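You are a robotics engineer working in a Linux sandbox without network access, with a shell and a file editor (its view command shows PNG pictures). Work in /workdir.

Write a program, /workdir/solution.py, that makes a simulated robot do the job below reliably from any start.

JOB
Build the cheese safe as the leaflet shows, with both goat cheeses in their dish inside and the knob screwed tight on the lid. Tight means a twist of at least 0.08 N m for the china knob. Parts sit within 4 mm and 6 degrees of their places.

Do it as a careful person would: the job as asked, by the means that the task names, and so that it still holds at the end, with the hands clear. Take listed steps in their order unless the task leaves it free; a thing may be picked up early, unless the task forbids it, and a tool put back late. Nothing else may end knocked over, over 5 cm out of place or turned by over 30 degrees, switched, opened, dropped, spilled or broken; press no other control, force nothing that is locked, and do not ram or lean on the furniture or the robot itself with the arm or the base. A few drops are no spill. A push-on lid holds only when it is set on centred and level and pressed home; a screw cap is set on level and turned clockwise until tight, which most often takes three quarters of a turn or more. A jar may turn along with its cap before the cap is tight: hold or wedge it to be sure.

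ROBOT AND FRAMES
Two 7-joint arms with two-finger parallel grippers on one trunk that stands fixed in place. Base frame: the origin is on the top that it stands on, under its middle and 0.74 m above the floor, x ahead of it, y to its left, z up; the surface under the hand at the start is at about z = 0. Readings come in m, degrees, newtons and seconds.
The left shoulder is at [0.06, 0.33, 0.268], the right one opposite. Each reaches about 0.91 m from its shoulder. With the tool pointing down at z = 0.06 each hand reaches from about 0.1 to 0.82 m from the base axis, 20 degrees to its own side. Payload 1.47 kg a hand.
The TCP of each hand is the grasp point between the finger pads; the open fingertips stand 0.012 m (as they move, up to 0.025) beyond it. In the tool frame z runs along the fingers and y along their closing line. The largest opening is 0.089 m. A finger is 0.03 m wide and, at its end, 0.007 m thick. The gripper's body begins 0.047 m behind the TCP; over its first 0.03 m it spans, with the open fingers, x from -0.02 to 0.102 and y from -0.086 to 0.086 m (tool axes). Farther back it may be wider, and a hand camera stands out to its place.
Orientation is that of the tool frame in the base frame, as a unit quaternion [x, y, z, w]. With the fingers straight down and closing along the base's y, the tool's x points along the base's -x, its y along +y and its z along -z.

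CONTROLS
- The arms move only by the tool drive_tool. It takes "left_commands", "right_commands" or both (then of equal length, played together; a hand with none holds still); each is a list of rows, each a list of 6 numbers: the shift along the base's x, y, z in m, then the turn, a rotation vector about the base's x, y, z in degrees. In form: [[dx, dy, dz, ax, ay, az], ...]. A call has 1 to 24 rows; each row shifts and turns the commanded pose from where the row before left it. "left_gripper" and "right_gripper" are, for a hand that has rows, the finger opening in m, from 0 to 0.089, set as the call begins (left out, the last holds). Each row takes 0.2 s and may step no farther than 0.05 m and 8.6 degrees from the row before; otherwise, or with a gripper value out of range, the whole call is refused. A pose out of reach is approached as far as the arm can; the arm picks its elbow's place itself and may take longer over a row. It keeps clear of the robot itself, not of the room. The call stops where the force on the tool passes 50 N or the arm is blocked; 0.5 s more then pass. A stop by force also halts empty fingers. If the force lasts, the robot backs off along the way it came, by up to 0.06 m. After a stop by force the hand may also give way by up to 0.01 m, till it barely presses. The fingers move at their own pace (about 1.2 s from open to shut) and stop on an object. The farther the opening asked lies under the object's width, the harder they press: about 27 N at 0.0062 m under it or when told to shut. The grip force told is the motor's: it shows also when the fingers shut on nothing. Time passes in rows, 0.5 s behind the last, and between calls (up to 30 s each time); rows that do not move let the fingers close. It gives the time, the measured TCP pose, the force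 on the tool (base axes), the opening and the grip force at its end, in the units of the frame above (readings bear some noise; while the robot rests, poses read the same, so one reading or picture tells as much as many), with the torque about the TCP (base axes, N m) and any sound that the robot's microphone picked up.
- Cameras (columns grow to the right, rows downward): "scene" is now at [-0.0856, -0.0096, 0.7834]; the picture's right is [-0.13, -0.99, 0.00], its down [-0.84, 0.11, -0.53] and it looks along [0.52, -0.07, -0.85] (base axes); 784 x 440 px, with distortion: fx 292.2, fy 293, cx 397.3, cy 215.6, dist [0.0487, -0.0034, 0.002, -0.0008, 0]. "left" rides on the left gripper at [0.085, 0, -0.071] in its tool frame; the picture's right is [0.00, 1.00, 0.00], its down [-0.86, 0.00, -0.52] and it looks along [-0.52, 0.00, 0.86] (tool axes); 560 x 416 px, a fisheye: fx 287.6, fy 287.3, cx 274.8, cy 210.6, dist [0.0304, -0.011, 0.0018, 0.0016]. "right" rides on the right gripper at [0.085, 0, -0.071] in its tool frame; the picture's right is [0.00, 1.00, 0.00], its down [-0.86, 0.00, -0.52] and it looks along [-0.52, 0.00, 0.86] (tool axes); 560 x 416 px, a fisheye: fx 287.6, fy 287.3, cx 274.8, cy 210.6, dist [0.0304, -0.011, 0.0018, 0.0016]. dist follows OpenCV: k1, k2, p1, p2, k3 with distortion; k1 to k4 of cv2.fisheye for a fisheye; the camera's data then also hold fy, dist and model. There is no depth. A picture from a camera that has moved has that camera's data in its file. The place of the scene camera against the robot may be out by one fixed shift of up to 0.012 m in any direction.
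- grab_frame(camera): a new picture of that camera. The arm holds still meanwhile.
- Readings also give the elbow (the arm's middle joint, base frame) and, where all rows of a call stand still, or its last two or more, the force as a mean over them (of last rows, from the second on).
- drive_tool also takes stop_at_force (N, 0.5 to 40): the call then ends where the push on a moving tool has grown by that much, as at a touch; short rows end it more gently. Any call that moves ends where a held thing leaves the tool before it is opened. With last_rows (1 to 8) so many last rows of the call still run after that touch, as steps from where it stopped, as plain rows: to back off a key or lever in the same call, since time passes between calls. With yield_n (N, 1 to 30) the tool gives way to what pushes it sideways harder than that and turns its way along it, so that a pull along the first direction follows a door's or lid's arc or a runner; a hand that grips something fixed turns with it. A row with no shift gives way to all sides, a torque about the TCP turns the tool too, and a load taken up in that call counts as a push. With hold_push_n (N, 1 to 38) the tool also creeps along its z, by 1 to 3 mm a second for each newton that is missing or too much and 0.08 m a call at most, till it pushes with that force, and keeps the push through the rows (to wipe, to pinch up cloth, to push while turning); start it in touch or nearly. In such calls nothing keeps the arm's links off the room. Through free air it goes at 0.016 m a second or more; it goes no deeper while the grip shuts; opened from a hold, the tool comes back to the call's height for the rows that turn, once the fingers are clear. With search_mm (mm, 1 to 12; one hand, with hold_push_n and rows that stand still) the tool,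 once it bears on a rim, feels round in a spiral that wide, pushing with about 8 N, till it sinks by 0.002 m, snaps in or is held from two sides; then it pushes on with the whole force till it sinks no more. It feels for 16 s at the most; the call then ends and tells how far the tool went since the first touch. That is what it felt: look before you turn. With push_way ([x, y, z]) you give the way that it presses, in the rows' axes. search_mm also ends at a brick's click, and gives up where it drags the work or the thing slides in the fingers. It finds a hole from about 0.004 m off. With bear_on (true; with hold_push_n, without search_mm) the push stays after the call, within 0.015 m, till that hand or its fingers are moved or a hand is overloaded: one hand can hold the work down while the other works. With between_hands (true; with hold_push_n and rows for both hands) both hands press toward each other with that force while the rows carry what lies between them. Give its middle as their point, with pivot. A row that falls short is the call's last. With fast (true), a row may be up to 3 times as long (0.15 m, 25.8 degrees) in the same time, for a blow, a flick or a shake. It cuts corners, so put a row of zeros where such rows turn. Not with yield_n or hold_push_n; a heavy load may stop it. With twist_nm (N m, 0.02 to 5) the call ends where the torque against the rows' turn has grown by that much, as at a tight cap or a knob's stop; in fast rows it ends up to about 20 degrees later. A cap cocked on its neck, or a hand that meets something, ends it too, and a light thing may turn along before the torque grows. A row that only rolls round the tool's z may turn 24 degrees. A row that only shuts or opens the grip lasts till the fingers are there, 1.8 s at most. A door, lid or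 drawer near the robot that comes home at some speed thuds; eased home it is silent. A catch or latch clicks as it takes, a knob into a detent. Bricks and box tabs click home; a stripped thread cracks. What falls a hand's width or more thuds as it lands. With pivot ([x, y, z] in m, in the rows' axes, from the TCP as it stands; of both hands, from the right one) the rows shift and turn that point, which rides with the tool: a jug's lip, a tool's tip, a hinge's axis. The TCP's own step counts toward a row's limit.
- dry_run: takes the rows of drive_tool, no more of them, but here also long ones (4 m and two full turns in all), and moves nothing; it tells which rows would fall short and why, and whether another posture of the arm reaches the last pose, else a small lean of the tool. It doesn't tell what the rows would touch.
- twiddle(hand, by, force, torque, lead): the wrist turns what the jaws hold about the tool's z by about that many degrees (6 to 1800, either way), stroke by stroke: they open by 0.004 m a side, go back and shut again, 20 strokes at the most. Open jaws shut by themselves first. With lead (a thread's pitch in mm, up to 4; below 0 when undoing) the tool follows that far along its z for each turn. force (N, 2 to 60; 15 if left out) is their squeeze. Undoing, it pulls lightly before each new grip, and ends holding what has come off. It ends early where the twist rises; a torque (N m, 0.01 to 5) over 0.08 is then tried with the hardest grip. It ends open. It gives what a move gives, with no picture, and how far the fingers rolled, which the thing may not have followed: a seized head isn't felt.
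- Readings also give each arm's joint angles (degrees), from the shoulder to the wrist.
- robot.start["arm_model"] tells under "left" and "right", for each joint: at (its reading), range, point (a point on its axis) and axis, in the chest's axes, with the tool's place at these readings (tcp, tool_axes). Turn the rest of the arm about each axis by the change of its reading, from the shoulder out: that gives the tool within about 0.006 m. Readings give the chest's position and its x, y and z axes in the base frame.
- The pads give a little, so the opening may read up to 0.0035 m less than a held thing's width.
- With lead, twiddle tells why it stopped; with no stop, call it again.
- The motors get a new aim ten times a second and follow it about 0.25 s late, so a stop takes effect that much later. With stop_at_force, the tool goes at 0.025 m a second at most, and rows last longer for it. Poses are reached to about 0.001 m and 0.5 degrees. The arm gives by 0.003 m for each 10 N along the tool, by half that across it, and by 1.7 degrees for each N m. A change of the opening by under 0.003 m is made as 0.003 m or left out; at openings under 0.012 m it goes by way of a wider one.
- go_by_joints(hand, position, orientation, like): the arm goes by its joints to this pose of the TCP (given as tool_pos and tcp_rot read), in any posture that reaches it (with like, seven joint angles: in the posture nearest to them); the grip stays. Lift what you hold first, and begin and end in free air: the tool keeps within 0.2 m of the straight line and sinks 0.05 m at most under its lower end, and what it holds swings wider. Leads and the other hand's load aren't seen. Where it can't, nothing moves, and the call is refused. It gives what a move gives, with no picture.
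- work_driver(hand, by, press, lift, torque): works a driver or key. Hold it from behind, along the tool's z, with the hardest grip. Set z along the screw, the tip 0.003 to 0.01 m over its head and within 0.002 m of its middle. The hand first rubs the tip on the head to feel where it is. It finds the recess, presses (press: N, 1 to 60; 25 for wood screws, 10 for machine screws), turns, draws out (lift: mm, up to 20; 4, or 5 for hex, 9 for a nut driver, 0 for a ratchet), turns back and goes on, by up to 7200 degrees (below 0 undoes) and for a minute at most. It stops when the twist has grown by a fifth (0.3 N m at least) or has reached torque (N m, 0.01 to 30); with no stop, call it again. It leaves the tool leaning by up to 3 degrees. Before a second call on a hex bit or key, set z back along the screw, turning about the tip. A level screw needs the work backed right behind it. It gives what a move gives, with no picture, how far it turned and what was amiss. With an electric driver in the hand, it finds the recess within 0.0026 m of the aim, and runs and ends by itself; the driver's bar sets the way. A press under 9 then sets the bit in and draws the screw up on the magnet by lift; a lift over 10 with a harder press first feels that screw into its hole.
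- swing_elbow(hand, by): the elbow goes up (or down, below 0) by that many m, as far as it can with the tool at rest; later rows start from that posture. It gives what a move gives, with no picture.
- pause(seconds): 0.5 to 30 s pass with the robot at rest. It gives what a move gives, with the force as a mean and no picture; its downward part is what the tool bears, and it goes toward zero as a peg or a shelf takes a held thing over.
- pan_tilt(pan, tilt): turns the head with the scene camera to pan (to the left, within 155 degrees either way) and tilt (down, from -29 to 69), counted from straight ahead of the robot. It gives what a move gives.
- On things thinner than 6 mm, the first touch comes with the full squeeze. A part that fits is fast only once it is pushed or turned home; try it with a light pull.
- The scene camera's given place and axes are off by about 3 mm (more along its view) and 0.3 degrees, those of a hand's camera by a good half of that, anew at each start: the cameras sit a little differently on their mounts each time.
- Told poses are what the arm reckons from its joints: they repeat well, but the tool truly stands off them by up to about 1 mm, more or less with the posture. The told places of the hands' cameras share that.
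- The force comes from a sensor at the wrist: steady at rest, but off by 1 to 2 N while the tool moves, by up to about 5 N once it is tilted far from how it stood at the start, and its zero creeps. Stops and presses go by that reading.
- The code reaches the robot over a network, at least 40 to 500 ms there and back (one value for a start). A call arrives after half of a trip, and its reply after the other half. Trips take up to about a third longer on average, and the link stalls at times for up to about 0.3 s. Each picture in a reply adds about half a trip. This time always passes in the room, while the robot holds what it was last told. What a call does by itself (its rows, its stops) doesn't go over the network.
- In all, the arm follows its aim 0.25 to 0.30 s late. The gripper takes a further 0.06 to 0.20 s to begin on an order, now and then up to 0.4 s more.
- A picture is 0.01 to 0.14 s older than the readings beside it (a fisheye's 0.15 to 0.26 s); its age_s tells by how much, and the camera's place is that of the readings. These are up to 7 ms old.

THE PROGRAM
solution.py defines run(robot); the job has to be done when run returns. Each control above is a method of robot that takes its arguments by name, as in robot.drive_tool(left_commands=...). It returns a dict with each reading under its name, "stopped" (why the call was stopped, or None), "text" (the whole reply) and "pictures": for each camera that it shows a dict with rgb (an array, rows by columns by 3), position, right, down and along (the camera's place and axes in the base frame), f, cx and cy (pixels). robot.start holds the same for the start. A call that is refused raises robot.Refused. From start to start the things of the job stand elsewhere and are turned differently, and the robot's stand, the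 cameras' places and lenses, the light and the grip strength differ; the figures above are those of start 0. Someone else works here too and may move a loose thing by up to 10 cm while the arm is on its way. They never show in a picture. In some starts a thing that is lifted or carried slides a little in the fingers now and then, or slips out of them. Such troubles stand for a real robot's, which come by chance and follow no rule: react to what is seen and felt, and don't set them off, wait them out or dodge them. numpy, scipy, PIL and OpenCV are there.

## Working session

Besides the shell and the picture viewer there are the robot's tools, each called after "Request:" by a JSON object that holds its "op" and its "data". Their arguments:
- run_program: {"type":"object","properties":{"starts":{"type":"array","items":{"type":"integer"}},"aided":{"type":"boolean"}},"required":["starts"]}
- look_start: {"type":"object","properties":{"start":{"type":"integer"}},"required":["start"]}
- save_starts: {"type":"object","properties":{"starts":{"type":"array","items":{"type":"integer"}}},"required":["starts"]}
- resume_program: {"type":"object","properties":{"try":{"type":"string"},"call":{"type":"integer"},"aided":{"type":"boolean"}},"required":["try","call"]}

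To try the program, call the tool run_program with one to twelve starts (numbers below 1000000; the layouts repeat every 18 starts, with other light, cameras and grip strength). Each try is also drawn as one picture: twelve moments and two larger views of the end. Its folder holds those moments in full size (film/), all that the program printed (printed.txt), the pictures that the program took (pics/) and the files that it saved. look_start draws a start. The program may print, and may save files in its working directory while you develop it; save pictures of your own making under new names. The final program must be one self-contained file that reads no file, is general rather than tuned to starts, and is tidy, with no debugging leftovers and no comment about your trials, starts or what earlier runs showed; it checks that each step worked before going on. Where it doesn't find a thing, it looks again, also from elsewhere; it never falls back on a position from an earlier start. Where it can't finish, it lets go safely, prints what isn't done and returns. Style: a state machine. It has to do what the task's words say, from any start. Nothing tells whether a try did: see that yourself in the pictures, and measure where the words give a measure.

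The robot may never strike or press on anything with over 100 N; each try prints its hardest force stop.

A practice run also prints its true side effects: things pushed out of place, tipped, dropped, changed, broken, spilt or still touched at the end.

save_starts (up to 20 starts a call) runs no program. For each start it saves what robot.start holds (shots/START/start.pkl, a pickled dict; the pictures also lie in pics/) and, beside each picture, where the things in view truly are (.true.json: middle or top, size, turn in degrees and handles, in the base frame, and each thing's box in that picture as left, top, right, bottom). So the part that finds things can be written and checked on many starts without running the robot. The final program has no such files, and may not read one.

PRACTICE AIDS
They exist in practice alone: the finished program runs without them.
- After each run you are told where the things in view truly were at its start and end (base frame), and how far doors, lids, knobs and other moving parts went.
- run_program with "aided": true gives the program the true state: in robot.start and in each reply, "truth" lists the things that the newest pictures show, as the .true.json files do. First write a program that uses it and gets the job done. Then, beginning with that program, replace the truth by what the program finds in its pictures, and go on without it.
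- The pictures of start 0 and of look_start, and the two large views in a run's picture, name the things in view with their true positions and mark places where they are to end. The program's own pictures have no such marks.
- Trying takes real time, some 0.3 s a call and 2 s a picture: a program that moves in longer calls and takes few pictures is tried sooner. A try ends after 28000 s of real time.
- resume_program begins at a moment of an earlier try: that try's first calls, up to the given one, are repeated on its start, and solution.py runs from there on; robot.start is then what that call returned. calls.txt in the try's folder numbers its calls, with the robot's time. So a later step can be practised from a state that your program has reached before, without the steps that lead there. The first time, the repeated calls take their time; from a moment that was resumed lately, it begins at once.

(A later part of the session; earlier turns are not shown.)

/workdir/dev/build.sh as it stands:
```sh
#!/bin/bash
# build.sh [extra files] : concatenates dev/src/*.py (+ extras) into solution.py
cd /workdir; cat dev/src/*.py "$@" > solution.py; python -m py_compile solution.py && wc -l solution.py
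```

```bash
cd /workdir && cat dev/src/g_plan.py dev/src/gz_fallen.py
```

```text
# ---------------------------------------------------------------- planning

CLEARANCE = 30 * MM
HOLDERS = [box((300, 0, 0), (2000, 2000, 50))]      # holders and clips stand about this high


@dataclass
class Job:
    """What a hand is to do with one thing."""
    thing: Thing
    pose: np.ndarray        # the thing's pose; of those that look the same, the one that goes with the grip
    way: list               # the tool's poses from where it comes to the thing till it shuts on it
    grip: np.ndarray        # the tool's pose in the thing's frame once it holds it
    opening: float          # how many mm the fingers are open on the way to it and from it
    penalty: float          # how much poorer this hold is than the best
    deed: Enum = None       # the state that does the work, if the thing is not to be gripped
    leeway: float = 2       # how many mm wider than it is the thing may lie between the pads
    arm: Arm = None
    goal: np.ndarray = None
    place: int = None       # None where the thing is only set down
    depth: float = 0        # how many mm it sinks in at the goal
    rounds: int = 0         # how often it has failed to go in
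    origin: np.ndarray = None       # where the thing was taken from, as long as it may be put back there

    def tools(self):
        """The way, following the thing as it was last seen."""
        return [self.thing.pose @ inverse(self.pose) @ tool for tool in self.way]

    def boxes(self):
        """The hand with its load, in the tool's frame."""
        return hand_boxes(self.opening * MM) + placed(inverse(self.grip), self.thing.kind.shape.boxes)


def backed_off(tool, rise):
    """A tool's pose, raised by a way that begins square to the fingers' closing line."""
    way = unit(UP - tool[2, 1] * tool[:3, 1])
    aside = way[:2] * min(rise / max(way[2], 0.2), 45 * MM)
    return shift(*aside, rise) @ tool


def cleared(pose, boxes, obstacles):
    """The pose, raised till the boxes that ride on it are well clear of the obstacles."""
    while (lack := CLEARANCE - gap(placed(pose, boxes), obstacles)) > 0 and pose[2, 3] < 0.45:
        pose = shift(z=np.clip(lack, 5 * MM, CLEARANCE)) @ pose
    return pose


def route(arm, start, end, boxes, obstacles):
    """Poses that lead up from the start, out from the trunk and round the shoulder, to over the end."""
    keys = [arm.polar(pose) for pose in (start, start, end, end)]
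    for key, pose in ((keys[1], start), (keys[2], end)):
        key[:2] = arm.polar(shift(max(pose[0, 3], 0.29), pose[1, 3]) @ DOWN)[:2]
    line = [keys[0]]
    for first, second in zip(keys, keys[1:]):
        radius, bearing, _, yaw, *lean = second - first
        length = np.hypot(radius, np.radians(bearing) * max(first[0], second[0]))
        count = np.ceil(max(length / 0.04, (abs(bearing + yaw) + np.linalg.norm(lean)) / 13) - 1e-3)
        line += list(np.linspace(first, second, int(count) + 1)[1:])
    line = np.array(line)
    heights = [cleared(arm.unpolar(*point), boxes, obstacles + HOLDERS)[2, 3] for point in line]
    heights = maximum_filter1d(heights, 3)
    line[:, 2] = np.minimum(np.maximum.accumulate(heights), np.maximum.accumulate(heights[::-1])[::-1])
    return [arm.unpolar(*point) for point in line]


def thinned(path):
    return [path[k] for k in np.unique(np.linspace(0, len(path) - 1, 10).round().astype(int))]


def grips(thing, exact=False):
    """The ways of gripping a thing as it is; with exact, only those that serve for putting it in."""
    kind = thing.kind
    holds = ((0, 0, kind.reach, 18), (1, 7, 4, 18), (1, -7, 4, 18), (2, 0, kind.reach, 9), (3, 0, 0, 18),
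             (3, 7, 0, 18), (3, -7, 0, 18), (4, 0, 1, 8))
    for yaw, pitch, (penalty, aside, reach, spare) in product(range(0, 360, kind.ways), range(-150, 151, 15), holds):
        grip = (shift(z=kind.pinch * MM) @ turn(z=yaw) @ DOWN @ turn(y=pitch)
                @ shift(aside * MM, 0, reach * MM - fingertip(kind.width * MM)))
        for pose in kind.flips(thing.pose):
            if not exact or (max(abs(pitch), abs(aside), tilt(pose) - 5) <= kind.aslant):
                yield Job(thing, pose, [pose @ grip], grip, kind.width + spare, penalty)


def rough_grips(knob):
    """Ways of taking a lying knob from any side. It turns in the fingers, so they only serve to shift it."""
    for yaw, pitch, reach in product(range(0, 360, 15), range(-60, 61, 15), (8, 3)):
        tool = frame(knob.middle()) @ turn(z=yaw) @ DOWN @ turn(y=pitch) @ shift(z=reach * MM - fingertip(30 * MM))
        yield Job(knob, knob.pose, [tool], inverse(knob.pose) @ tool, 52, 6 - reach / 4, leeway=9)


def strain(arm, tool):
    """How awkward a tool pose is for an arm; infinite if it is plainly out of reach."""
    lean = 180 - tilt(tool)
    wrist, other = (np.linalg.norm(tool[:2, 3] - 0.27 * tool[:2, 2] - arm.shoulder * (1, side)) for side in (1, -1))
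    yaw = abs(arm.polar(tool)[3] - 180)
    if lean > 62 or yaw > 168 or not 0.19 < wrist < 0.72 or other < 0.175:
        return np.inf
    if any(near(tool, pose, 15, 10) for pose in arm.beyond):
        return np.inf
    cramp = 50 * max(0.24 - wrist, 0) + 30 * max(wrist - 0.6, 0) + 60 * max(0.23 - other, 0)
    return lean / 12 + (yaw / 130) ** 2 + 2 * wrist + cramp


def has_room(world, job, tools, pose):
    """Whether the hand, open or shut, is free in these poses, with the job's thing in that one."""
    kind, opening = job.thing.kind, job.opening * MM
    others = world.obstacles(job.thing) + TABLE + TRUNK
    fingers = finger_hulls(opening) + finger_boxes(kind.width * MM)
    return all(gap(placed(tool, fingers), others) > 1.4 * MM
               and gap(placed(tool, body_boxes(opening)), others + placed(pose, kind.shape.boxes)) > 6 * MM
               for tool in tools)


def can_take(world, job):
    return has_room(world, job, job.way + [backed_off(job.way[0], rise) for rise in (0.03, 0.07)], job.pose)


def can_put(world, job):
    """Whether there is room at the goal; a thing that is only set down needs some for itself."""
    room = gap(placed(job.goal, job.thing.kind.shape.boxes), world.obstacles(job.thing) + TRUNK)
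    return (job.place is not None or room > 12 * MM) and has_room(world, job, [job.goal @ job.grip], job.goal)


def jobs(world, arms, holds, goals=None):
    """The holds that an arm can take, and bring to one of the goals if there are any; the easiest first."""
    order = counter()
    queue = [(hold.penalty + max(strain(arm, tool) for tool in hold.way), next(order), replace(hold, arm=arm))
             for arm, hold in product(arms, holds)]
    heapify(queue)
    while queue and queue[0][0] < np.inf:
        cost, _, job = heappop(queue)
        if not (can_take if job.goal is None else can_put)(world, job):
            continue
        if goals is None or job.goal is not None:
            yield job
            continue
        for place, goal in goals:
            onward = replace(job, goal=goal, place=place, depth=0 if place is None else job.thing.kind.depth)
            heappush(queue, (cost + strain(job.arm, goal @ job.grip), next(order), onward))


def landmark(pose):
    """A key that is the same for poses that are all but the same."""
    return tuple(np.round(np.r_[pose[:3, 3] / (2 * MM), pose[:3, :3].ravel() * 20]).astype(int))


def free_spots(world, thing, arms, keep_off):
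    """For each arm the roomiest spots on the table near the thing, where it can be gripped anew."""
    others, spots = world.without(thing).obstacles() + TRUNK + keep_off, []
    ample = max(np.abs(thing.kind.shape.hull[:, :2]).max() + 15 * MM, 70 * MM)
    for x, y in product(np.arange(0.14, 0.5, 0.03), np.arange(-0.61, 0.6, 0.03)):
        room = gap([box((x / MM, y / MM, 20), (30, 30, 40))], others)
        if room > 20 * MM and np.linalg.norm(thing.middle()[:2] - (x, y)) > 0.01:
            spots.append((0.05 * apart(shift(x, y), thing.pose)[0] - min(room, ample), x, y))
    chosen = set()
    for arm in arms:
        own = [(x, y) for _, x, y in sorted(spots) if 0.27 < np.linalg.norm((x, y) - arm.shoulder) < 0.65]
        chosen.update(own[:1] + [spot for spot in own if np.linalg.norm(np.subtract(spot, own[0])) > 0.1][:1])
    return sorted(chosen)


def set_downs(kind, spots, rest):
    """The goals at which a thing rests like this on one of the spots."""
    rest = shift(*-Thing(kind, rest).middle()[:2], -Thing(kind, rest).heights().min()) @ rest
    spins = range(0, 360, kind.ways) if tilt(rest) > 1 else (0,)
    return [(None, shift(x, y) @ turn(z=yaw) @ rest @ turn(z=spin))
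            for (x, y), yaw, spin in product(spots, range(0, 360, 30), spins)]


def blockers(world, arms, thing):
    """The loose things that bar the least barred hold on a thing; else all that stand round it."""
    room = {other: gap(other.boxes(), thing.boxes()) for other in world.things
            if other is not thing and other.place is None and other.kind not in ON_TABLE}
    close = sorted((other for other in room if room[other] < 0.1), key=room.get)
    bars = [[other for other in close if not can_take(world.without(*set(close) - {other}), job)]
            for job in islice(jobs(world.without(*close), arms, all_holds(thing)), 60)]
    return min(filter(None, bars), key=len, default=close)


# ---------------------------------------------------------------- a panel that has fallen over
#
# Lying flat it is too wide for the fingers. Where there is room under an edge, they pinch that edge.
# Else it is dragged to the side of a board or of the base, and is rolled up against that till it stands.

DRAG_STEP, DRAG_TURN = 12 * MM, 7.5


def sides(panel):
    """Frames on a panel's four edges, each with z up the panel, and its height and width from there."""
    length = np.ptp(panel.kind.shape.hull[:, 0])
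    for k, (height, width) in enumerate(2 * [(0.095, length), (length, 0.095)]):
        yield shift(z=0.0475) @ turn(y=90 * k) @ shift(z=-height / 2), height, width


def pinches(panel):
    """The ways of pinching a leaning panel's upper edge aslant; it comes into line as that edge is raised."""
    for own, height, width in sides(panel):
        hinge = panel.pose @ own
        hinge = hinge @ turn(z=180 * (hinge[2, 1] < 0))
        lean = np.degrees(np.arctan2(hinge[2, 1], hinge[2, 2]))
        if abs(hinge[2, 0]) > 0.45 or lean > 95:
            continue
        spots = np.linspace(-1, 1, 5) * (width / 2 - 15 * MM)
        for final, depth, along, yaw in product(np.unique(np.minimum(lean, (30, 45, 55))), (14, 9, 6), spots, (0, 180)):
            slant, raised = np.radians(lean - final), hinge @ turn(x=final - lean)
            span = (6 + depth * np.sin(slant)) / np.cos(slant)
            tool = shift(z=fingertip(0) - depth * MM) @ turn(z=yaw) @ DOWN
            way = [hinge @ shift(along, -3 * MM, height) @ turn(x=final - lean) @ shift(y=span / 2 * MM) @ tool,
                   raised @ shift(along, 0, height) @ tool]
            penalty = (15 - depth) / 3 + abs(along) / 0.02 + 6 * slant ** 2
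            for pose in panel.kind.flips(panel.pose) if slant < 0.9 else ():
                yield Job(panel, pose, way, inverse(raised @ inverse(hinge) @ pose) @ way[1], span + 8, penalty)


def all_holds(thing):
    return [*grips(thing), *(pinches(thing) if thing.kind in PANELS else ())]


def upper_side(panel):
    return panel.pose[:3, 1] * np.copysign(1, panel.pose[2, 1])


def footprint(panel):
    """The frame on the table under a panel's middle, with x along its length once it lies flat."""
    normal = upper_side(panel)
    levelled = turn(*unit(np.cross(normal, UP)) * np.degrees(np.arccos(min(normal[2], 1)))) @ panel.pose
    return shift(*panel.middle()[:2]) @ turn(z=heading(levelled))


def berths(world, panel):
    """The spots where a panel can lie against a wall: its footprint, and its hinge (y off the wall) and height."""
    for thing, k in product(world.all(BOARD) + world.all(BASE), range(4)):
        half = thing.kind.shape.hull.max(0)
        wall = shift(*thing.pose[:2, 3]) @ turn(z=heading(thing.pose) + 90 * k) @ shift(y=half[1 - k % 2])
        for x in apply(inverse(wall), panel.middle())[0] + np.arange(-1, 1, 0.02):
            for quarter, (_, height, _) in enumerate(islice(sides(panel), 2)):
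                if abs(x) < half[k % 2] - 30 * MM:
                    yield wall @ shift(x, height / 2 + 5 * MM) @ turn(z=90 * quarter), wall @ shift(x), height


def roll(height, angle):
    """Where a fingertip is from a panel's hinge, out and up, as it rolls the panel up by this angle."""
    cos, sin = np.cos(np.radians(angle)), np.sin(np.radians(angle))
    return np.array([height * cos + 5.3 * MM * sin, height * sin])


def erections(world, arms, panel, hinge, height):
    """The ways of rolling a panel up that lies at a berth, if a hand can then take it."""
    own = next(own for own, tall, _ in sides(panel) if np.isclose(tall, height))
    standing = Thing(panel.kind, hinge @ shift(y=4 * MM) @ inverse(own))
    behind = apply(inverse(hinge), corners(panel.boxes()))[:, 1].max() + 7 * MM
    spots = [roll(behind, 0)] + [roll(height, angle) for angle in (30, 60, 90)]
    ways = [[hinge @ shift(0, out + 5 * MM, up + 2.5 * MM + fingertip(0)) @ turn(z=yaw) @ DOWN for out, up in spots]
            for yaw in (0, 180)]
    holds = [Job(panel, panel.pose, way, np.eye(4), 0, 0, State.ERECT) for way in ways]
    return holds if any(jobs(world, arms, holds)) and any(jobs(world.without(panel), arms, grips(standing))) else []


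def slides(world, panel, ends):
    """Paths of footprints that lead a panel over the table to one of the ends, the shortest first.

    It keeps off all things, save that it may slide off those that it lies on.
    """
    start, others = footprint(panel), world.without(panel).obstacles() + TRUNK
    length = np.ptp(panel.kind.shape.hull[:, 0]) / MM
    outline = [box((0, 0, 0), (length, 95, 2000)), box((0, 0, 565), (100, 100, 1000))]

    def pose_at(x, y, turns):
        return shift(x * DRAG_STEP, y * DRAG_STEP) @ start @ turn(z=turns * DRAG_TURN)

    def cell_of(x, y, turns):
        return round(x), round(y), round(turns) % round(180 / DRAG_TURN)

    gates = {}
    for end in ends:
        gate = difference(start, shift(*end[1][:3, 1] * DRAG_STEP) @ end[0])
        gates.setdefault(cell_of(*gate[:2] / DRAG_STEP, gate[5] / DRAG_TURN), end)
    order, done, rooms = counter(), set(), {}
    queue = [(0, next(order), [(0, 0, 0)], -np.inf)]
    while queue:
        cost, _, path, need = heappop(queue)
        cell, pose = cell_of(*path[-1]), pose_at(*path[-1])
        if cell in done or not (0.05 < pose[0, 3] < 0.6 and abs(pose[1, 3]) < 0.7):
            continue
        if cell not in rooms:
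            rooms[cell] = gaps(placed(pose, outline), others)
        if (rooms[cell] < need).any():
            continue
        done.add(cell)
        if cell in gates:
            yield [pose_at(*point) for point in path], gates[cell]
        need = np.minimum(np.maximum(need, rooms[cell] - 2 * MM), 2 * MM)
        for step in product((-1, 0, 1), repeat=3):
            point = tuple(np.add(path[-1], step))
            if any(step[:2]) and cell_of(*point) not in done:
                heappush(queue, (cost + np.hypot(*step[:2]) + 0.4 * abs(step[2]), next(order), path + [point], need))


def drags(panel, path):
    """The ways of dragging a panel along a path or a part of it; fingers that are wide apart turn it best."""
    normal = upper_side(panel)
    downhill = np.degrees(np.arctan2(normal[1], normal[0])) - heading(path[0])
    presses = [(76, 0, 0, 0)] + [(20, x, y, 4 + np.hypot(x, y) / 25) for x, y in product((-25, 0, 25), repeat=2)]
    for (opening, x, y, penalty), yaw in product(presses, range(0, 360, 30)):
        across = np.radians(yaw - downhill)
        if abs(np.sin(across)) * opening * np.hypot(*normal[:2]) < 5:
            spot = apply(path[0], np.array([x, y, 0]) * MM)
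            level = (normal @ (panel.middle() - spot) + 3 * MM + 17 * MM * np.hypot(*normal[:2])) / normal[2]
            tool = shift(x * MM, y * MM, level + 3 * MM + fingertip(opening * MM)) @ turn(z=yaw) @ DOWN
            for stop in range(len(path), min(len(path) - 1, 3), -4):
                way = [pose @ tool for pose in path[:stop]]
                yield Job(panel, panel.pose, way, np.eye(4), opening, penalty + len(path) - stop, State.DRAG)


def rescues(world, arms, panel):
    """Sets of holds for a panel that no hand can grip: to roll it up where it lies, or to drag it to a berth."""
    if panel.middle()[2] > 50 * MM or upper_side(panel)[2] < 0.6:
        return
    here, others, ends = footprint(panel), world.without(panel), []
    for spot, hinge, height in berths(world, panel):
        lying = Thing(panel.kind, spot @ shift(0, 0.0475, 3 * MM) @ LYING)
        if gap(lying.boxes(), others.obstacles() + TRUNK) > 2 * MM:
            ends.append((spot, hinge, height, lying))
            along, off, _ = apply(inverse(hinge), panel.middle()) - (0, height / 2, 0)
            if (panel.heights().max() < 10 * MM and abs(along) < 15 * MM and abs(off) < 25 * MM
                    and apart(BOARD.likeness(spot, here), here)[1] < 18):
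                yield erections(world, arms, panel, hinge, height)
    paths = (path + [BOARD.likeness(spot, path[-1])] for path, (spot, hinge, height, lying) in slides(world, panel, ends)
             if erections(others, arms, lying, hinge, height))
    for path in islice(paths, 6):
        yield list(drags(panel, path))
```

```bash
cd /workdir && cat dev/offplan.py; cat tmp/dr.sh; cat tmp/dbg.py
```

```text
exec(open('dev/off.py').read())
# offline planning over the true layouts
def world_of(n):
    w=World()
    for t in truth(n):
        k=NAMES.get(t['name']) or (BOARD if 'board' in t['name'] else None)
        if k is None: continue
        R=turn(z=t['yaw']+(90 if k is BOARD else 0))
        if t['tilt']: R=turn(z={1:176,5:-91,8:-88,13:179,10:0}.get(n%18, -90 if t['tilt']>90 else 177))@turn(y=t['tilt'])
        c=np.array(t['centre']); 
        if k is BOARD: c[2]=.005
        if any(np.linalg.norm(o.middle()-c)<.01 for o in w.all(k)): continue
        w.things.append(Thing(k,frame(c-Thing(k,R).middle())@R))
    if len(w.all(BOARD))<2:
        L=w.all(LID)[0].pose
        if not any(b.pose[1,3]<-.1 for b in w.all(BOARD)): w.things.append(Thing(BOARD,shift(L[0,3]-.078,L[1,3])))
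    if len(w.all(BOARD))<2:
        P=np.mean([t.middle() for t in w.all(POST)],0); w.things.append(Thing(BOARD,shift(P[0]+.115,P[1])))
    w.fence(); return w
class OffArm(Arm):
    def __init__(s,side): s.side=side; s.shoulder=SHOULDERS[side]; s.outward=np.sign(s.shoulder[1]); s.aim=s.unpolar(.42,68*s.outward,.35); s.parked=True; s.beyond=[]
    def reaches(s,p):
        t=p[-1]; hb=placed(t,hand_boxes(.048)); own,oth=(TRUNK[4:12],TRUNK[12:])[::int(s.outward)]
        return gap(hb,own)>.010 and gap(hb,oth)>.032
for n in list(range(18))[int(sys.argv[1])::2]:
    b=Builder.__new__(Builder); b.arms=[OffArm('right'),OffArm('left')]; b.world=world_of(n); b.tight=False; b.jobs_begun=b.troubles=0; out=[]; t0=time.time()
    while b.world.open_places():
        try: b.choose()
        except Trouble as e: out.append('FAIL %s'%e); break
        j=b.job; a=j.arm.polar(j.thing.pose@j.grip); c=j.arm.polar(j.goal@j.grip)
        la,lc=np.hypot(*a[4:]),np.hypot(*c[4:])
        out.append(j.thing.kind.name[0].upper()+j.arm.side[0]+('(%d,%d,y%d)'%(la,lc,a[3]) if la+lc>1 else '')+('*' if j.place is None else ''))
        j.thing.pose=j.goal; b.world.assign(j.thing)
        if len(out)>18: break
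    print(n,' '.join(out),'%.0fs'%(time.time()-t0),flush=True)
export OMP_NUM_THREADS=1
(timeout 1500 python dev/offdrop.py 0 "$@" > tmp/o0.txt 2>&1 & timeout 1500 python dev/offdrop.py 1 "$@" > tmp/o1.txt 2>&1; wait)

# ---- development logging
import functools
np.set_printoptions(suppress=True, linewidth=200, precision=1)
_HOOKS = []; _T = [0]; _N = [0]; _C = [0]; _B = [None]
_F = open('log.txt', 'w')
_print = print
def log(*a): _print(*a, file=_F, flush=True)
def print(*a):
    log('>> t=%.0f c%d' % (_T[0], _C[0]), *a)
    s = ' '.join(map(str, a))
    if 'is in place' not in s: _print('t=%.0f' % _T[0], s[:90])
def _wrap(cls, name, after):
    f = getattr(cls, name)
    @functools.wraps(f)
    def g(self, *a, **k):
        r = f(self, *a, **k); after(self, r, *a, **k); return r
    setattr(cls, name, g)
def _mm(d): return np.r_[d[:3] * 1000, d[3:]]
_S = np.array([1000, 1, 1000, 1, 1, 1])
def _call(self, r, control, **k):
    _T[0] = r['time']; self.force = np.array(r[self.side + '_force']); self.joints = r[self.side + '_joint angles']
    snd = [l[:200] for l in r['text'].split('\n') if 'heard' in l or 'out of reach' in l]
    if r['stopped'] or snd: log('   !', r['time'], (r['stopped'] or '')[:75], snd, self.pose[:3, 3] * 1000)
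    if 'lead' in k: log('   twiddle', [l for l in r['text'].split('\n') if not l.startswith(('left_', 'right_', 'chest', 'head'))], self.pose[:3, 3] * 1000)
_wrap(Arm, 'call', _call)
import pickle
_STATES = {}
def _look(self, r):
    _N[0] += 1; b = _B[0]
    if b: _STATES[_N[0]] = (self.side, self.mount, self.width, [(t.kind.name, t.pose, t.place) for t in b.world.things], b.job and (b.job.thing.kind.name, b.job.thing.pose, b.job.grip, b.job.goal))
_wrap(Arm, 'look', _look)
def _grip(self, r, opening):
    if self.squeeze > 0.5 or opening < 50 and opening not in (24, 38, 48): log('   grip %.1f -> w %.1f F %.1f' % (opening, self.width * 1000, self.squeeze))
_wrap(Arm, 'grip', _grip)
def _follow(self, r, poses, *a, **k):
    j = _B[0] and _B[0].job
    if j and j.deed and k.get('guard'): log('   follow', r, self.pose[:3, 3] * 1000, 'F', self.force)
_wrap(Arm, 'follow', _follow)
_measure = measure; _M = []
def measure(*a, **k):
    _M.append(_measure(*a, **k)); del _M[:-6]; return _M[-1]
def _see(self, thing, picture, least, _f=Builder.see):
    before = thing.pose; _M.clear(); r = _f(self, thing, picture, least); p = thing.pose
    log('   see %s #%d' % (thing.kind.name, _N[0]), *['%.2f' % (-1 if m[1] is None else m[1]) for m in _M], _mm(difference(before, p)), 'tilt %.1f' % tilt(p))
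    return r
Builder.see = _see
def _load(self, picture, _f=Builder.see_load):
    g = self.job.grip; _f(self, picture); j = self.job
    log('   load #%d %.2f' % (_N[0], agreement(j.thing.kind.shape, j.thing.pose, [picture.in_hand()], picture.pads, [UP]) or -1), _mm(difference(inverse(g), inverse(j.grip))), 'w %.1f F %.1f' % (j.arm.width * 1000, j.arm.squeeze))
Builder.see_load = _load
def _feel(self, r, distance, limit):
    b = _B[0]; j = b.job
    if j.deed: return log('   feel', self.pose[:3, 3] * 1000, 'F', self.force, 'lim %.1f' % limit)
    d = _mm(difference(np.eye(4), inverse(j.goal) @ self.pose @ inverse(j.grip)))
    log('   feel r%d' % j.rounds, 'touch' if self.lift > limit else 'free', d, 'tool', self.pose[:3, :2].T @ j.goal[:3, :3] @ d[:3], 'F', self.force, 'lim %.1f' % limit, 't', _T[0])
_wrap(Arm, 'feel', _feel)
def _choose(self, r):
    j = self.job
    if r is State.APPROACH:
        log('JOB t=%.0f c%d' % (_T[0], _C[0]), j.arm.side, j.thing.kind.name, j.thing.middle() * 1000, 'tilt %.0f' % tilt(j.thing.pose), j.deed or '', 'way %d open %d pen %.1f' % (len(j.way), j.opening, j.penalty), 'pick', j.arm.polar(j.way[0]) * _S,
            *(('end', j.way[-1][:3, 3] * 1000) if j.goal is None else ('-> place', j.place, j.goal[:3, 3] * 1000, 'tilt %.0f' % tilt(j.goal), 'put', j.arm.polar(j.goal @ j.grip) * _S)))
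_wrap(Builder, 'choose', _choose)
def _survey(self, r):
    log('SURVEY t=%.0f c%d #%d' % (_T[0], _C[0], _N[0]), '; '.join('%s %s t%d s%d' % (t.kind.name[:5], (t.middle() * 1000).round().astype(int), tilt(t.pose), 100 * getattr(t, 'score', 0)) for t in self.world.things if t.place is None), 'placed', sorted(t.place for t in self.world.things if t.place is not None), [k.name for k in self.world.missing()])
    import pickle; pickle.dump(({a.side: a.mount for a in self.arms}, [(t.kind.name, t.pose, t.place) for t in self.world.things], self.world.leaflet, self.world.far_side, [t.holders for t in self.world.things]), open('world%d.pkl' % _N[0], 'wb'))
_wrap(Builder, 'survey', _survey)
def _home(self, picture, _f=Builder.see_knob_home):
    try: _f(self, picture)
    finally:
        w = self.world; log('   knob sunk %.1f' % ((self.job.goal[2, 3] - self.job.thing.pose[2, 3]) * 1000), 'lid vs base', _mm(difference(LID.likeness(w.all(BASE)[0].pose @ PLACES[11].pose, w.at(11).pose), w.at(11).pose)))
Builder.see_knob_home = _home
def _stages(world, job, _f=stages):
    r = _f(world, job)
    if len(r) == 3: log('   stages', _mm(difference(np.eye(4), r[0].lean)), _mm(difference(np.eye(4), r[1].lean)))
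    return r
stages = _stages
def _reaches(self, r, poses):
    if not r: log('   unreachable', self.side, len(poses), self.polar(poses[-1]) * _S, _LAST[0][22:120])
_wrap(Arm, 'reaches', _reaches)
def _cal(self, r, arm, pictures): log('CAL', arm.side, arm.calibrated, _mm(difference(arm.told_mount, arm.mount)), difference(arm.told_mount, arm.mount)[3:].round(2).tolist())
_wrap(Builder, 'calibrate', _cal)
def _unwind(self, r, pose):
    if pose[2, 3] < 0.349 or pose[2, 3] > 0.351: log('   unwind', self.side, self.polar(pose) * _S)
_wrap(Arm, 'unwind', _unwind)
_settle = settle
def settle(w, t, p): t.score = _settle(w, t, p); return t.score
_LAST = ['']; _CAP = [3600]; _TRUTH = {}
class _Robot:
    def __init__(self, robot): self._r = robot; self.Refused = robot.Refused; self.start = robot.start
    def __getattr__(self, name):
        def f(**k):
            _C[0] += 1
            if _T[0] > _CAP[0]: raise SystemExit
            try: r = getattr(self._r, name)(**k)
            except self.Refused as e: _LAST[0] = 'refused %s' % e; raise
            _LAST[0] = r['text']
            if name == 'grab_frame' and r.get('truth'): _TRUTH[_N[0] + 1] = r['truth']
            return r
        return f
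def run(robot):
    _B[0] = Builder(_Robot(robot))
    for hook in _HOOKS: hook(_B[0], robot)
    try: _B[0].run()
    except SystemExit: print('TIME CAP')
    finally: pickle.dump(_STATES, open('states.pkl', 'wb')); pickle.dump(_TRUTH, open('truth.pkl', 'wb'))
```

```bash
cd /workdir && dev/build.sh && export OMP_NUM_THREADS=1 && (timeout 550 python dev/offplan.py 0 > tmp/o0.txt 2>&1 & timeout 550 python dev/offplan.py 1 > tmp/o1.txt 2>&1; wait); cat tmp/o0.txt tmp/o1.txt
```

```text
1981 solution.py
0 Dr Cr Cr Pr Pl Pr Pr Ll Ll Sr Sr Lr Kr(14,14,y183)* Kl 10s
2 Dr Cr Cr Pl Pl Pl Pl Ll Ll Sl Sl Lr Kr(14,14,y171)* Kl 12s
4 Dr(14,14,y132) Cr Cr(29,29,y181) Pl Pl Pl(14,14,y131) Pl(14,14,y197) Ll Ll Sl Sl Lr Kr(14,14,y192)* Kr 16s
6 Dr Cr Cr(14,14,y165) Pl Pl Pl Pl(14,14,y193) Ll Ll Sr Sl Lr Kr(14,14,y182)* Kr 13s
8 Dr Cr(25,0,y167) Cr(29,29,y184) Pl Pl Pl Pl Ll Ll Sl Sl Lr Kr(14,14,y180)* Kl 17s
10 Dr Cr Cr Pl Pr Pl Pl(14,14,y281) Ll Ll Sr Sl Lr Kr(29,59,y200)* Kr(29,59,y121)* Kr 50s
12 Dr Cr(47,29,y116) Cr(28,29,y162) Pl Pl Pr(14,14,y197) Pl(14,14,y181) Ll Ll Sl Sl Lr Kr(29,29,y151)* Kr 22s
14 Dr Cr Cr(14,14,y165) Pl Pl(14,14,y159) Pl(14,14,y200) Pl(14,14,y180) Ll Ll Sl Sl Lr Kr 13s
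16 Dr Cr Cr Pr Pl Pl Pl(14,14,y193) Ll Ll Sl Sr Lr Kr(14,14,y167)* Kr 11s
1 Dr Cr Cr(25,29,y149) Pl Pl Pl(14,14,y200) Pl(14,14,y180) Ll Ll Sl Sl Lr Kr(14,14,y161)* Kr 15s
3 Dr Cr Cr(14,14,y186) Pl Pl Pl Pl Ll Ll Sl Sl Lr Kr 14s
5 Dr Cr Cr(25,0,y192) Pl Pl Pl Pl Ll Ll Sl Sl Lr Kr(29,29,y171)* Kl 14s
7 Dr Cr Cr(14,14,y183) Pl Pl Pl(14,14,y176) Pl(14,14,y16) Ll Ll Sl Sl Lr Kr(29,29,y166)* Kr 14s
9 Dl Cr Cr(14,14,y169) Pr Pl Pl(14,14,y131) Pl(14,14,y198) Ll Ll Sl Sl Lr Kr(14,14,y175)* Kr 15s
11 Dr Cr Cr(14,14,y193) Pl Pl Pl Pl Ll Ll Sl Sl Lr Kr(14,14,y188)* Kl 13s
13 Dr Cr Cr(15,29,y183) Pl Pl Pl Pl Ll Ll Sl Sl Lr Kr 12s
15 Dr Cr Cr Pl Pl Pl(14,14,y199) Pl(14,14,y180) Ll Ll Sl Sl Lr Kr(29,29,y168)* Kr 14s
17 Lr* Dr Cr Cr(14,14,y192) Pr Pl Pl Pl Ll Ll Sl Sr Lr Kr(14,14,y167)* Kl 18s
```

```bash
cd /workdir && dev/build.sh tmp/dbg.py && cp -r dev/src dev/src_v6
```

```text
2087 solution.py
```

Request:
{"op": "run_program", "data": {"starts": [89,94,100,87,102,97,99,92]}}

```text
start 89: the program ran to its end; ended at 2087 s after 1087 calls; force stops 0; side effects: none; picture: runs/041_start89/film.png
truly, at the start (base frame, m): cheese safe base middle [0.375, -0.084, 0.013], turned -106.0 degrees; grooved post middle [0.275, 0.29, 0.068], turned -90.0 degrees; grooved post middle [0.275, 0.23, 0.068], turned 0.0 degrees; grooved post middle [0.275, 0.17, 0.068], turned -90.0 degrees; grooved post middle [0.275, 0.11, 0.068], turned 0.0 degrees; long gauze panel middle [0.505, 0.255, 0.057], turned -90.0 degrees; long gauze panel middle [0.405, 0.255, 0.057], turned -90.0 degrees; short gauze panel middle [0.455, 0.125, 0.057], turned -90.0 degrees; short gauze panel middle [0.35, 0.125, 0.057], turned -90.0 degrees; blue stoneware dish middle [0.35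, -0.296, 0.018], turned 88.0 degrees; goat cheese middle [0.352, -0.473, 0.027], turned 95.0 degrees; goat cheese middle [0.19, -0.45, 0.017], turned -60.0 degrees; cheese safe lid middle [0.468, -0.36, 0.036], turned -90.0 degrees; china knob middle [0.199, -0.306, 0.016], turned 177.0 degrees; panel board middle [0.39, 0.2, 0.015], turned -90.0 degrees; lid board middle [0.39, -0.36, 0.011], turned -90.0 degrees
truly, at the end (base frame, m): cheese safe base middle [0.374, -0.084, 0.013], turned -106.0 degrees; grooved post middle [0.45, -0.027, 0.064], turned 164.0 degrees; grooved post middle [0.407, -0.172, 0.064], turned 74.0 degrees; grooved post middle [0.342, 0.004, 0.064], turned -106.0 degrees; grooved post middle [0.299, -0.141, 0.064], turned -16.0 degrees; long gauze panel middle [0.428, -0.1, 0.073], turned -107.0 degrees; long gauze panel middle [0.321, -0.068, 0.073], turned -107.0 degrees; short gauze panel middle [0.353, -0.156, 0.073], turned 163.0 degrees; short gauze panel middle [0.396, -0.011, 0.073], turned -17.0 degrees; blue stoneware dish middle [0.373, -0.084, 0.029], turned 74.0 degrees; goat cheese middle [0.365, -0.11, 0.047], turned 169.0 degrees; goat cheese middle [0.38, -0.055, 0.047], turned 15.0 degrees; cheese safe lid middle [0.375, -0.084, 0.129], turned -110.0 degrees; china knob middle [0.375, -0.084, 0.146], turned -145.0 degrees
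t=306 The lid is set down.
t=1432 INSERT: the short panel does not go into its place
t=1496 The short panel is set down.
t=1721 The knob is set down.
t=1850 The knob is set down.
t=2086 The cheese safe is built.

start 94: the program ran to its end; ended at 1402 s after 860 calls; force stops 0; side effects: none; picture: runs/041_start94/film.png
truly, at the start (base frame, m): cheese safe base middle [0.278, -0.078, 0.013], turned -158.0 degrees; grooved post middle [0.175, 0.29, 0.068], turned -90.0 degrees; grooved post middle [0.175, 0.23, 0.068], turned 0.0 degrees; grooved post middle [0.175, 0.17, 0.068], turned -90.0 degrees; grooved post middle [0.175, 0.11, 0.068], turned 0.0 degrees; long gauze panel middle [0.405, 0.255, 0.057], turned -90.0 degrees; long gauze panel middle [0.305, 0.255, 0.057], turned -90.0 degrees; short gauze panel middle [0.355, 0.125, 0.057], turned -90.0 degrees; short gauze panel middle [0.25, 0.125, 0.057], turned -90.0 degrees; blue stoneware dish middle [0.194, -0.263, 0.018], turned 158.0 degrees; goat cheese middle [0.236, -0.386, 0.027], turned 46.0 degrees; cheese safe lid middle [0.368, -0.36, 0.036], turned -90.0 degrees; china knob middle [0.083, -0.21, 0.016], turned 2.0 degrees; cheese safe leaflet middle [0.571, -0.45, 0.133], turned -91.0 degrees; small red t-shirt middle [0.561, -0.071, 0.032], its own corners (two of the hem, then the upper outer ends) [[0.476, -0.085, 0.002], [0.553, -0.067, 0.001], [0.609, -0.169, 0.001], [0.504, 0.003, 0.001]], the middle of its top edge [0.651, -0.098, 0.002], 21% lying open; lid board middle [0.29, -0.36, 0.011], turned -90.0 degrees
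truly, at the end (base frame, m): cheese safe base middle [0.278, -0.079, 0.013], turned -158.0 degrees; grooved post middle [0.228, -0.158, 0.064], turned 22.0 degrees; grooved post middle [0.369, -0.102, 0.064], turned 112.0 degrees; grooved post middle [0.328, 0.0, 0.064], turned -158.0 degrees; grooved post middle [0.187, -0.056, 0.064], turned -68.0 degrees; long gauze panel middle [0.298, -0.13, 0.073], turned 21.0 degrees; long gauze panel middle [0.259, -0.027, 0.073], turned 22.0 degrees; short gauze panel middle [0.349, -0.051, 0.073], turned -68.0 degrees; short gauze panel middle [0.207, -0.106, 0.073], turned -68.0 degrees; blue stoneware dish middle [0.279, -0.08, 0.029], turned -158.0 degrees; goat cheese middle [0.254, -0.09, 0.047], turned 132.0 degrees; goat cheese middle [0.305, -0.071, 0.047], turned -167.0 degrees; cheese safe lid middle [0.278, -0.079, 0.128], turned 21.0 degrees; china knob middle [0.278, -0.079, 0.146], turned -36.0 degrees
t=700 The post is set down.
t=1179 The knob is set down.
t=1402 The cheese safe is built.

start 100: the program ran to its end; ended at 1698 s after 944 calls; force stops 0; side effects: none; picture: runs/041_start100/film.png
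truly, at the start (base frame, m): cheese safe base middle [0.449, -0.095, 0.013], turned 103.0 degrees; grooved post middle [0.275, 0.29, 0.068], turned -90.0 degrees; grooved post middle [0.275, 0.23, 0.068], turned 0.0 degrees; grooved post middle [0.275, 0.17, 0.068], turned -90.0 degrees; grooved post middle [0.275, 0.11, 0.068], turned 0.0 degrees; long gauze panel middle [0.505, 0.255, 0.057], turned -90.0 degrees; long gauze panel middle [0.405, 0.255, 0.057], turned -90.0 degrees; short gauze panel middle [0.455, 0.125, 0.057], turned -90.0 degrees; short gauze panel middle [0.35, 0.125, 0.057], turned -90.0 degrees; blue stoneware dish middle [0.323, -0.299, 0.018], turned -89.0 degrees; goat cheese middle [0.328, -0.413, 0.027], turned -89.0 degrees; goat cheese middle [0.27, -0.396, 0.027], turned -90.0 degrees; cheese safe lid middle [0.46, -0.36, 0.036], turned -89.0 degrees; china knob middle [0.247, -0.182, 0.016], turned -22.0 degrees; panel board middle [0.39, 0.2, 0.015], turned -90.0 degrees; lid board middle [0.382, -0.361, 0.011], turned -89.0 degrees
truly, at the end (base frame, m): cheese safe base middle [0.449, -0.096, 0.013], turned 103.0 degrees; grooved post middle [0.519, -0.157, 0.064], turned 103.0 degrees; grooved post middle [0.486, -0.01, 0.064], turned -167.0 degrees; grooved post middle [0.377, -0.035, 0.064], turned -77.0 degrees; grooved post middle [0.412, -0.181, 0.064], turned 13.0 degrees; long gauze panel middle [0.503, -0.084, 0.073], turned -78.0 degrees; long gauze panel middle [0.394, -0.107, 0.073], turned -76.0 degrees; short gauze panel middle [0.465, -0.169, 0.073], turned -168.0 degrees; blue stoneware dish middle [0.448, -0.096, 0.029], turned -77.0 degrees; goat cheese middle [0.454, -0.123, 0.047], turned -47.0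 degrees; cheese safe lid middle [0.449, -0.095, 0.128], turned -79.0 degrees; china knob middle [0.449, -0.095, 0.146], turned -117.0 degrees
t=1242 RELEASE: the knob is not seen where it was put
t=1291 SURVEY: a move was refused (it found no way there; nothing moved)
t=1452 The knob is set down.
t=1698 The cheese safe is built.

start 87: the program ran to its end; ended at 1461 s after 788 calls; force stops 0; side effects: none; picture: runs/041_start87/film.png
truly, at the start (base frame, m): cheese safe base middle [0.348, -0.034, 0.013], turned -175.0 degrees; grooved post middle [0.222, 0.337, 0.068], turned -87.0 degrees; grooved post middle [0.225, 0.277, 0.068], turned 3.0 degrees; grooved post middle [0.229, 0.217, 0.068], turned -87.0 degrees; grooved post middle [0.232, 0.157, 0.068], turned 3.0 degrees; long gauze panel middle [0.453, 0.316, 0.057], turned -87.0 degrees; long gauze panel middle [0.353, 0.31, 0.057], turned -87.0 degrees; short gauze panel middle [0.411, 0.183, 0.057], turned -87.0 degrees; short gauze panel middle [0.306, 0.177, 0.057], turned -87.0 degrees; blue stoneware dish middle [0.273, -0.25, 0.018], turned -84.0 degrees; goat cheese middle [0.304, -0.406, 0.027], turned -164.0 degrees; goat cheese middle [0.225, -0.412, 0.027], turned -84.0 degrees; cheese safe lid middle [0.415, -0.298, 0.036], turned -84.0 degrees; china knob middle [0.095, -0.247, 0.016], turned 25.0 degrees; panel board middle [0.342, 0.254, 0.015], turned -87.0 degrees; lid board middle [0.337, -0.305, 0.011], turned -84.0 degrees
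truly, at the end (base frame, m): cheese safe base middle [0.348, -0.034, 0.013], turned -175.0 degrees; grooved post middle [0.419, 0.028, 0.064], turned -175.0 degrees; grooved post middle [0.428, -0.083, 0.064], turned 96.0 degrees; grooved post middle [0.269, 0.014, 0.064], turned -85.0 degrees; grooved post middle [0.278, -0.096, 0.064], turned 5.0 degrees; long gauze panel middle [0.352, -0.089, 0.073], turned 5.0 degrees; long gauze panel middle [0.344, 0.021, 0.073], turned 5.0 degrees; short gauze panel middle [0.423, -0.028, 0.073], turned -86.0 degrees; short gauze panel middle [0.273, -0.04, 0.073], turned -85.0 degrees; blue stoneware dish middle [0.349, -0.033, 0.029], turned -175.0 degrees; goat cheese middle [0.321, -0.034, 0.047], turned -100.0 degrees; goat cheese middle [0.377, -0.029, 0.047], turned -20.0 degrees; cheese safe lid middle [0.348, -0.034, 0.128], turned 4.0 degrees; china knob middle [0.348, -0.034, 0.146], turned 29.0 degrees
t=1198 The knob is set down.
t=1460 The cheese safe is built.

start 102: the program ran to its end; ended at 1274 s after 803 calls; force stops 0; side effects: none; picture: runs/041_start102/film.png
truly, at the start (base frame, m): cheese safe base middle [0.318, -0.019, 0.013], turned -162.0 degrees; grooved post middle [0.227, 0.331, 0.068], turned -88.0 degrees; grooved post middle [0.23, 0.271, 0.068], turned 2.0 degrees; grooved post middle [0.232, 0.211, 0.068], turned -88.0 degrees; grooved post middle [0.235, 0.151, 0.068], turned 2.0 degrees; long gauze panel middle [0.459, 0.306, 0.057], turned -88.0 degrees; long gauze panel middle [0.359, 0.302, 0.057], turned -88.0 degrees; short gauze panel middle [0.414, 0.174, 0.057], turned -88.0 degrees; short gauze panel middle [0.309, 0.17, 0.057], turned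 -88.0 degrees; blue stoneware dish middle [0.255, -0.297, 0.018], turned -10.0 degrees; goat cheese middle [0.301, -0.468, 0.022], turned 6.0 degrees; goat cheese middle [0.175, -0.413, 0.024], turned 111.0 degrees; cheese safe lid middle [0.417, -0.3, 0.036], turned -89.0 degrees; china knob middle [0.072, -0.22, 0.016], turned 53.0 degrees; lid board middle [0.339, -0.301, 0.011], turned -89.0 degrees; panel board middle [0.346, 0.246, 0.015], turned -88.0 degrees
truly, at the end (base frame, m): cheese safe base middle [0.319, -0.018, 0.013], turned -162.0 degrees; grooved post middle [0.373, 0.059, 0.064], turned -162.0 degrees; grooved post middle [0.407, -0.049, 0.064], turned 108.0 degrees; grooved post middle [0.23, 0.012, 0.064], turned -72.0 degrees; grooved post middle [0.265, -0.095, 0.064], turned 18.0 degrees; long gauze panel middle [0.336, -0.073, 0.073], turned 18.0 degrees; long gauze panel middle [0.302, 0.036, 0.073], turned 18.0 degrees; short gauze panel middle [0.39, 0.004, 0.073], turned -73.0 degrees; short gauze panel middle [0.247, -0.04, 0.073], turned -73.0 degrees; blue stoneware dish middle [0.318, -0.018, 0.029], turned 18.0 degrees; goat cheese middle [0.291, -0.027, 0.047], turned 165.0 degrees; goat cheese middle [0.343, -0.011, 0.047], turned -140.0 degrees; cheese safe lid middle [0.319, -0.018, 0.129], turned 16.0 degrees; china knob middle [0.319, -0.018, 0.146], turned 38.0 degrees
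t=1041 The knob is set down.
t=1274 The cheese safe is built.

start 97: the program ran to its end; ended at 1431 s after 764 calls; force stops 0; side effects: none; picture: runs/041_start97/film.png
truly, at the start (base frame, m): cheese safe base middle [0.242, -0.024, 0.013], turned 146.0 degrees; grooved post middle [0.225, 0.34, 0.068], turned -90.0 degrees; grooved post middle [0.225, 0.28, 0.068], turned 0.0 degrees; grooved post middle [0.225, 0.22, 0.068], turned -90.0 degrees; grooved post middle [0.225, 0.16, 0.068], turned 0.0 degrees; long gauze panel middle [0.455, 0.305, 0.057], turned -90.0 degrees; long gauze panel middle [0.355, 0.305, 0.057], turned -90.0 degrees; short gauze panel middle [0.405, 0.175, 0.057], turned -90.0 degrees; short gauze panel middle [0.3, 0.175, 0.057], turned -90.0 degrees; blue stoneware dish middle [0.273, -0.244, 0.018], turned -88.0 degrees; goat cheese middle [0.289, -0.393, 0.027], turned 30.0 degrees; goat cheese middle [0.156, -0.408, 0.017], turned -36.0 degrees; cheese safe lid middle [0.411, -0.302, 0.036], turned -88.0 degrees; china knob middle [0.096, -0.234, 0.016], turned 25.0 degrees; lid board middle [0.333, -0.304, 0.011], turned -88.0 degrees; panel board middle [0.34, 0.25, 0.015], turned -90.0 degrees
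truly, at the end (base frame, m): cheese safe base middle [0.242, -0.024, 0.013], turned 146.0 degrees; grooved post middle [0.336, -0.02, 0.064], turned 145.0 degrees; grooved post middle [0.273, -0.113, 0.064], turned 56.0 degrees; grooved post middle [0.211, 0.064, 0.064], turned -124.0 degrees; grooved post middle [0.148, -0.028, 0.064], turned -35.0 degrees; long gauze panel middle [0.21, -0.071, 0.073], turned -34.0 degrees; long gauze panel middle [0.274, 0.022, 0.073], turned -34.0 degrees; short gauze panel middle [0.304, -0.067, 0.073], turned -125.0 degrees; short gauze panel middle [0.181, 0.019, 0.073], turned -125.0 degrees; blue stoneware dish middle [0.242, -0.024, 0.029], turned -34.0 degrees; goat cheese middle [0.266, -0.042, 0.047], turned 119.0 degrees; goat cheese middle [0.219, -0.008, 0.047], turned 110.0 degrees; cheese safe lid middle [0.242, -0.025, 0.128], turned -37.0 degrees; china knob middle [0.242, -0.025, 0.146], turned 18.0 degrees
t=1198 The knob is set down.
t=1431 The cheese safe is built.

start 99: the program ran to its end; ended at 1461 s after 837 calls; force stops 0; side effects: none; picture: runs/041_start99/film.png
truly, at the start (base frame, m): cheese safe base middle [0.255, -0.081, 0.013], turned 57.0 degrees; grooved post middle [0.175, 0.29, 0.068], turned -90.0 degrees; grooved post middle [0.175, 0.23, 0.068], turned 0.0 degrees; grooved post middle [0.175, 0.17, 0.068], turned -90.0 degrees; grooved post middle [0.175, 0.11, 0.068], turned 0.0 degrees; long gauze panel middle [0.405, 0.255, 0.057], turned -90.0 degrees; long gauze panel middle [0.305, 0.255, 0.057], turned -90.0 degrees; short gauze panel middle [0.355, 0.125, 0.057], turned -90.0 degrees; short gauze panel middle [0.25, 0.125, 0.057], turned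 -90.0 degrees; blue stoneware dish middle [0.232, -0.298, 0.018], turned -90.0 degrees; goat cheese middle [0.235, -0.412, 0.027], turned -90.0 degrees; goat cheese middle [0.168, -0.455, 0.027], turned -90.0 degrees; cheese safe lid middle [0.368, -0.36, 0.036], turned -90.0 degrees; china knob middle [0.065, -0.212, 0.016], turned -157.0 degrees; small red t-shirt middle [0.561, -0.071, 0.032], its own corners (two of the hem, then the upper outer ends) [[0.476, -0.086, 0.002], [0.553, -0.067, 0.001], [0.609, -0.169, 0.001], [0.504, 0.003, 0.001]], the middle of its top edge [0.651, -0.099, 0.002], 21% lying open; panel board middle [0.29, 0.2, 0.015], turned -90.0 degrees
truly, at the end (base frame, m): cheese safe base middle [0.256, -0.081, 0.013], turned 57.0 degrees; grooved post middle [0.344, -0.049, 0.064], turned 147.0 degrees; grooved post middle [0.261, -0.175, 0.064], turned 56.0 degrees; grooved post middle [0.251, 0.012, 0.064], turned -124.0 degrees; grooved post middle [0.168, -0.113, 0.064], turned -33.0 degrees; long gauze panel middle [0.303, -0.112, 0.073], turned -123.0 degrees; long gauze panel middle [0.21, -0.05, 0.073], turned -124.0 degrees; short gauze panel middle [0.214, -0.143, 0.073], turned -34.0 degrees; short gauze panel middle [0.297, -0.019, 0.073], turned -34.0 degrees; blue stoneware dish middle [0.256, -0.082, 0.029], turned -123.0 degrees; goat cheese middle [0.24, -0.106, 0.047], turned -4.0 degrees; goat cheese middle [0.271, -0.059, 0.047], turned 27.0 degrees; cheese safe lid middle [0.256, -0.081, 0.128], turned 54.0 degrees; china knob middle [0.256, -0.081, 0.146], turned 169.0 degrees
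t=390 APPROACH: the right hand did not get where it was sent
t=1235 The knob is set down.
t=1461 The cheese safe is built.

start 92: the program ran to its end; ended at 1391 s after 864 calls; force stops 0; side effects: none; picture: runs/041_start92/film.png
truly, at the start (base frame, m): cheese safe base middle [0.391, 0.002, 0.013], turned 0.0 degrees; grooved post middle [0.275, 0.39, 0.068], turned -90.0 degrees; grooved post middle [0.275, 0.33, 0.068], turned 0.0 degrees; grooved post middle [0.275, 0.27, 0.068], turned -90.0 degrees; grooved post middle [0.275, 0.21, 0.068], turned 0.0 degrees; long gauze panel middle [0.505, 0.355, 0.057], turned -90.0 degrees; long gauze panel middle [0.405, 0.355, 0.057], turned -90.0 degrees; short gauze panel middle [0.455, 0.225, 0.057], turned -90.0 degrees; short gauze panel middle [0.35, 0.225, 0.057], turned -90.0 degrees; blue stoneware dish middle [0.332, -0.198, 0.018], turned -90.0 degrees; goat cheese middle [0.346, -0.303, 0.027], turned 127.0 degrees; goat cheese middle [0.242, -0.38, 0.027], turned 88.0 degrees; cheese safe lid middle [0.468, -0.26, 0.036], turned -90.0 degrees; china knob middle [0.133, -0.191, 0.016], turned 114.0 degrees; lid board middle [0.39, -0.26, 0.011], turned -90.0 degrees; cheese safe leaflet middle [0.674, -0.316, 0.133], turned -87.0 degrees
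truly, at the end (base frame, m): cheese safe base middle [0.391, 0.002, 0.013], turned 0.0 degrees; grooved post middle [0.466, -0.054, 0.064], turned 91.0 degrees; grooved post middle [0.316, 0.057, 0.064], turned -90.0 degrees; grooved post middle [0.316, -0.053, 0.064], turned 0.0 degrees; long gauze panel middle [0.39, -0.053, 0.073], turned 180.0 degrees; short gauze panel middle [0.316, 0.003, 0.073], turned -90.0 degrees; blue stoneware dish middle [0.39, 0.001, 0.029], turned -180.0 degrees; goat cheese middle [0.362, 0.0, 0.047], turned -173.0 degrees; cheese safe lid middle [0.391, 0.001, 0.128], turned -2.0 degrees; china knob middle [0.391, 0.001, 0.146], turned 143.0 degrees
t=777 GRASP: stopped in row 6 (left hand): the held thing left the tool; the commanded pose is n
t=1132 The knob is set down.
t=1391 The cheese safe is built.
```

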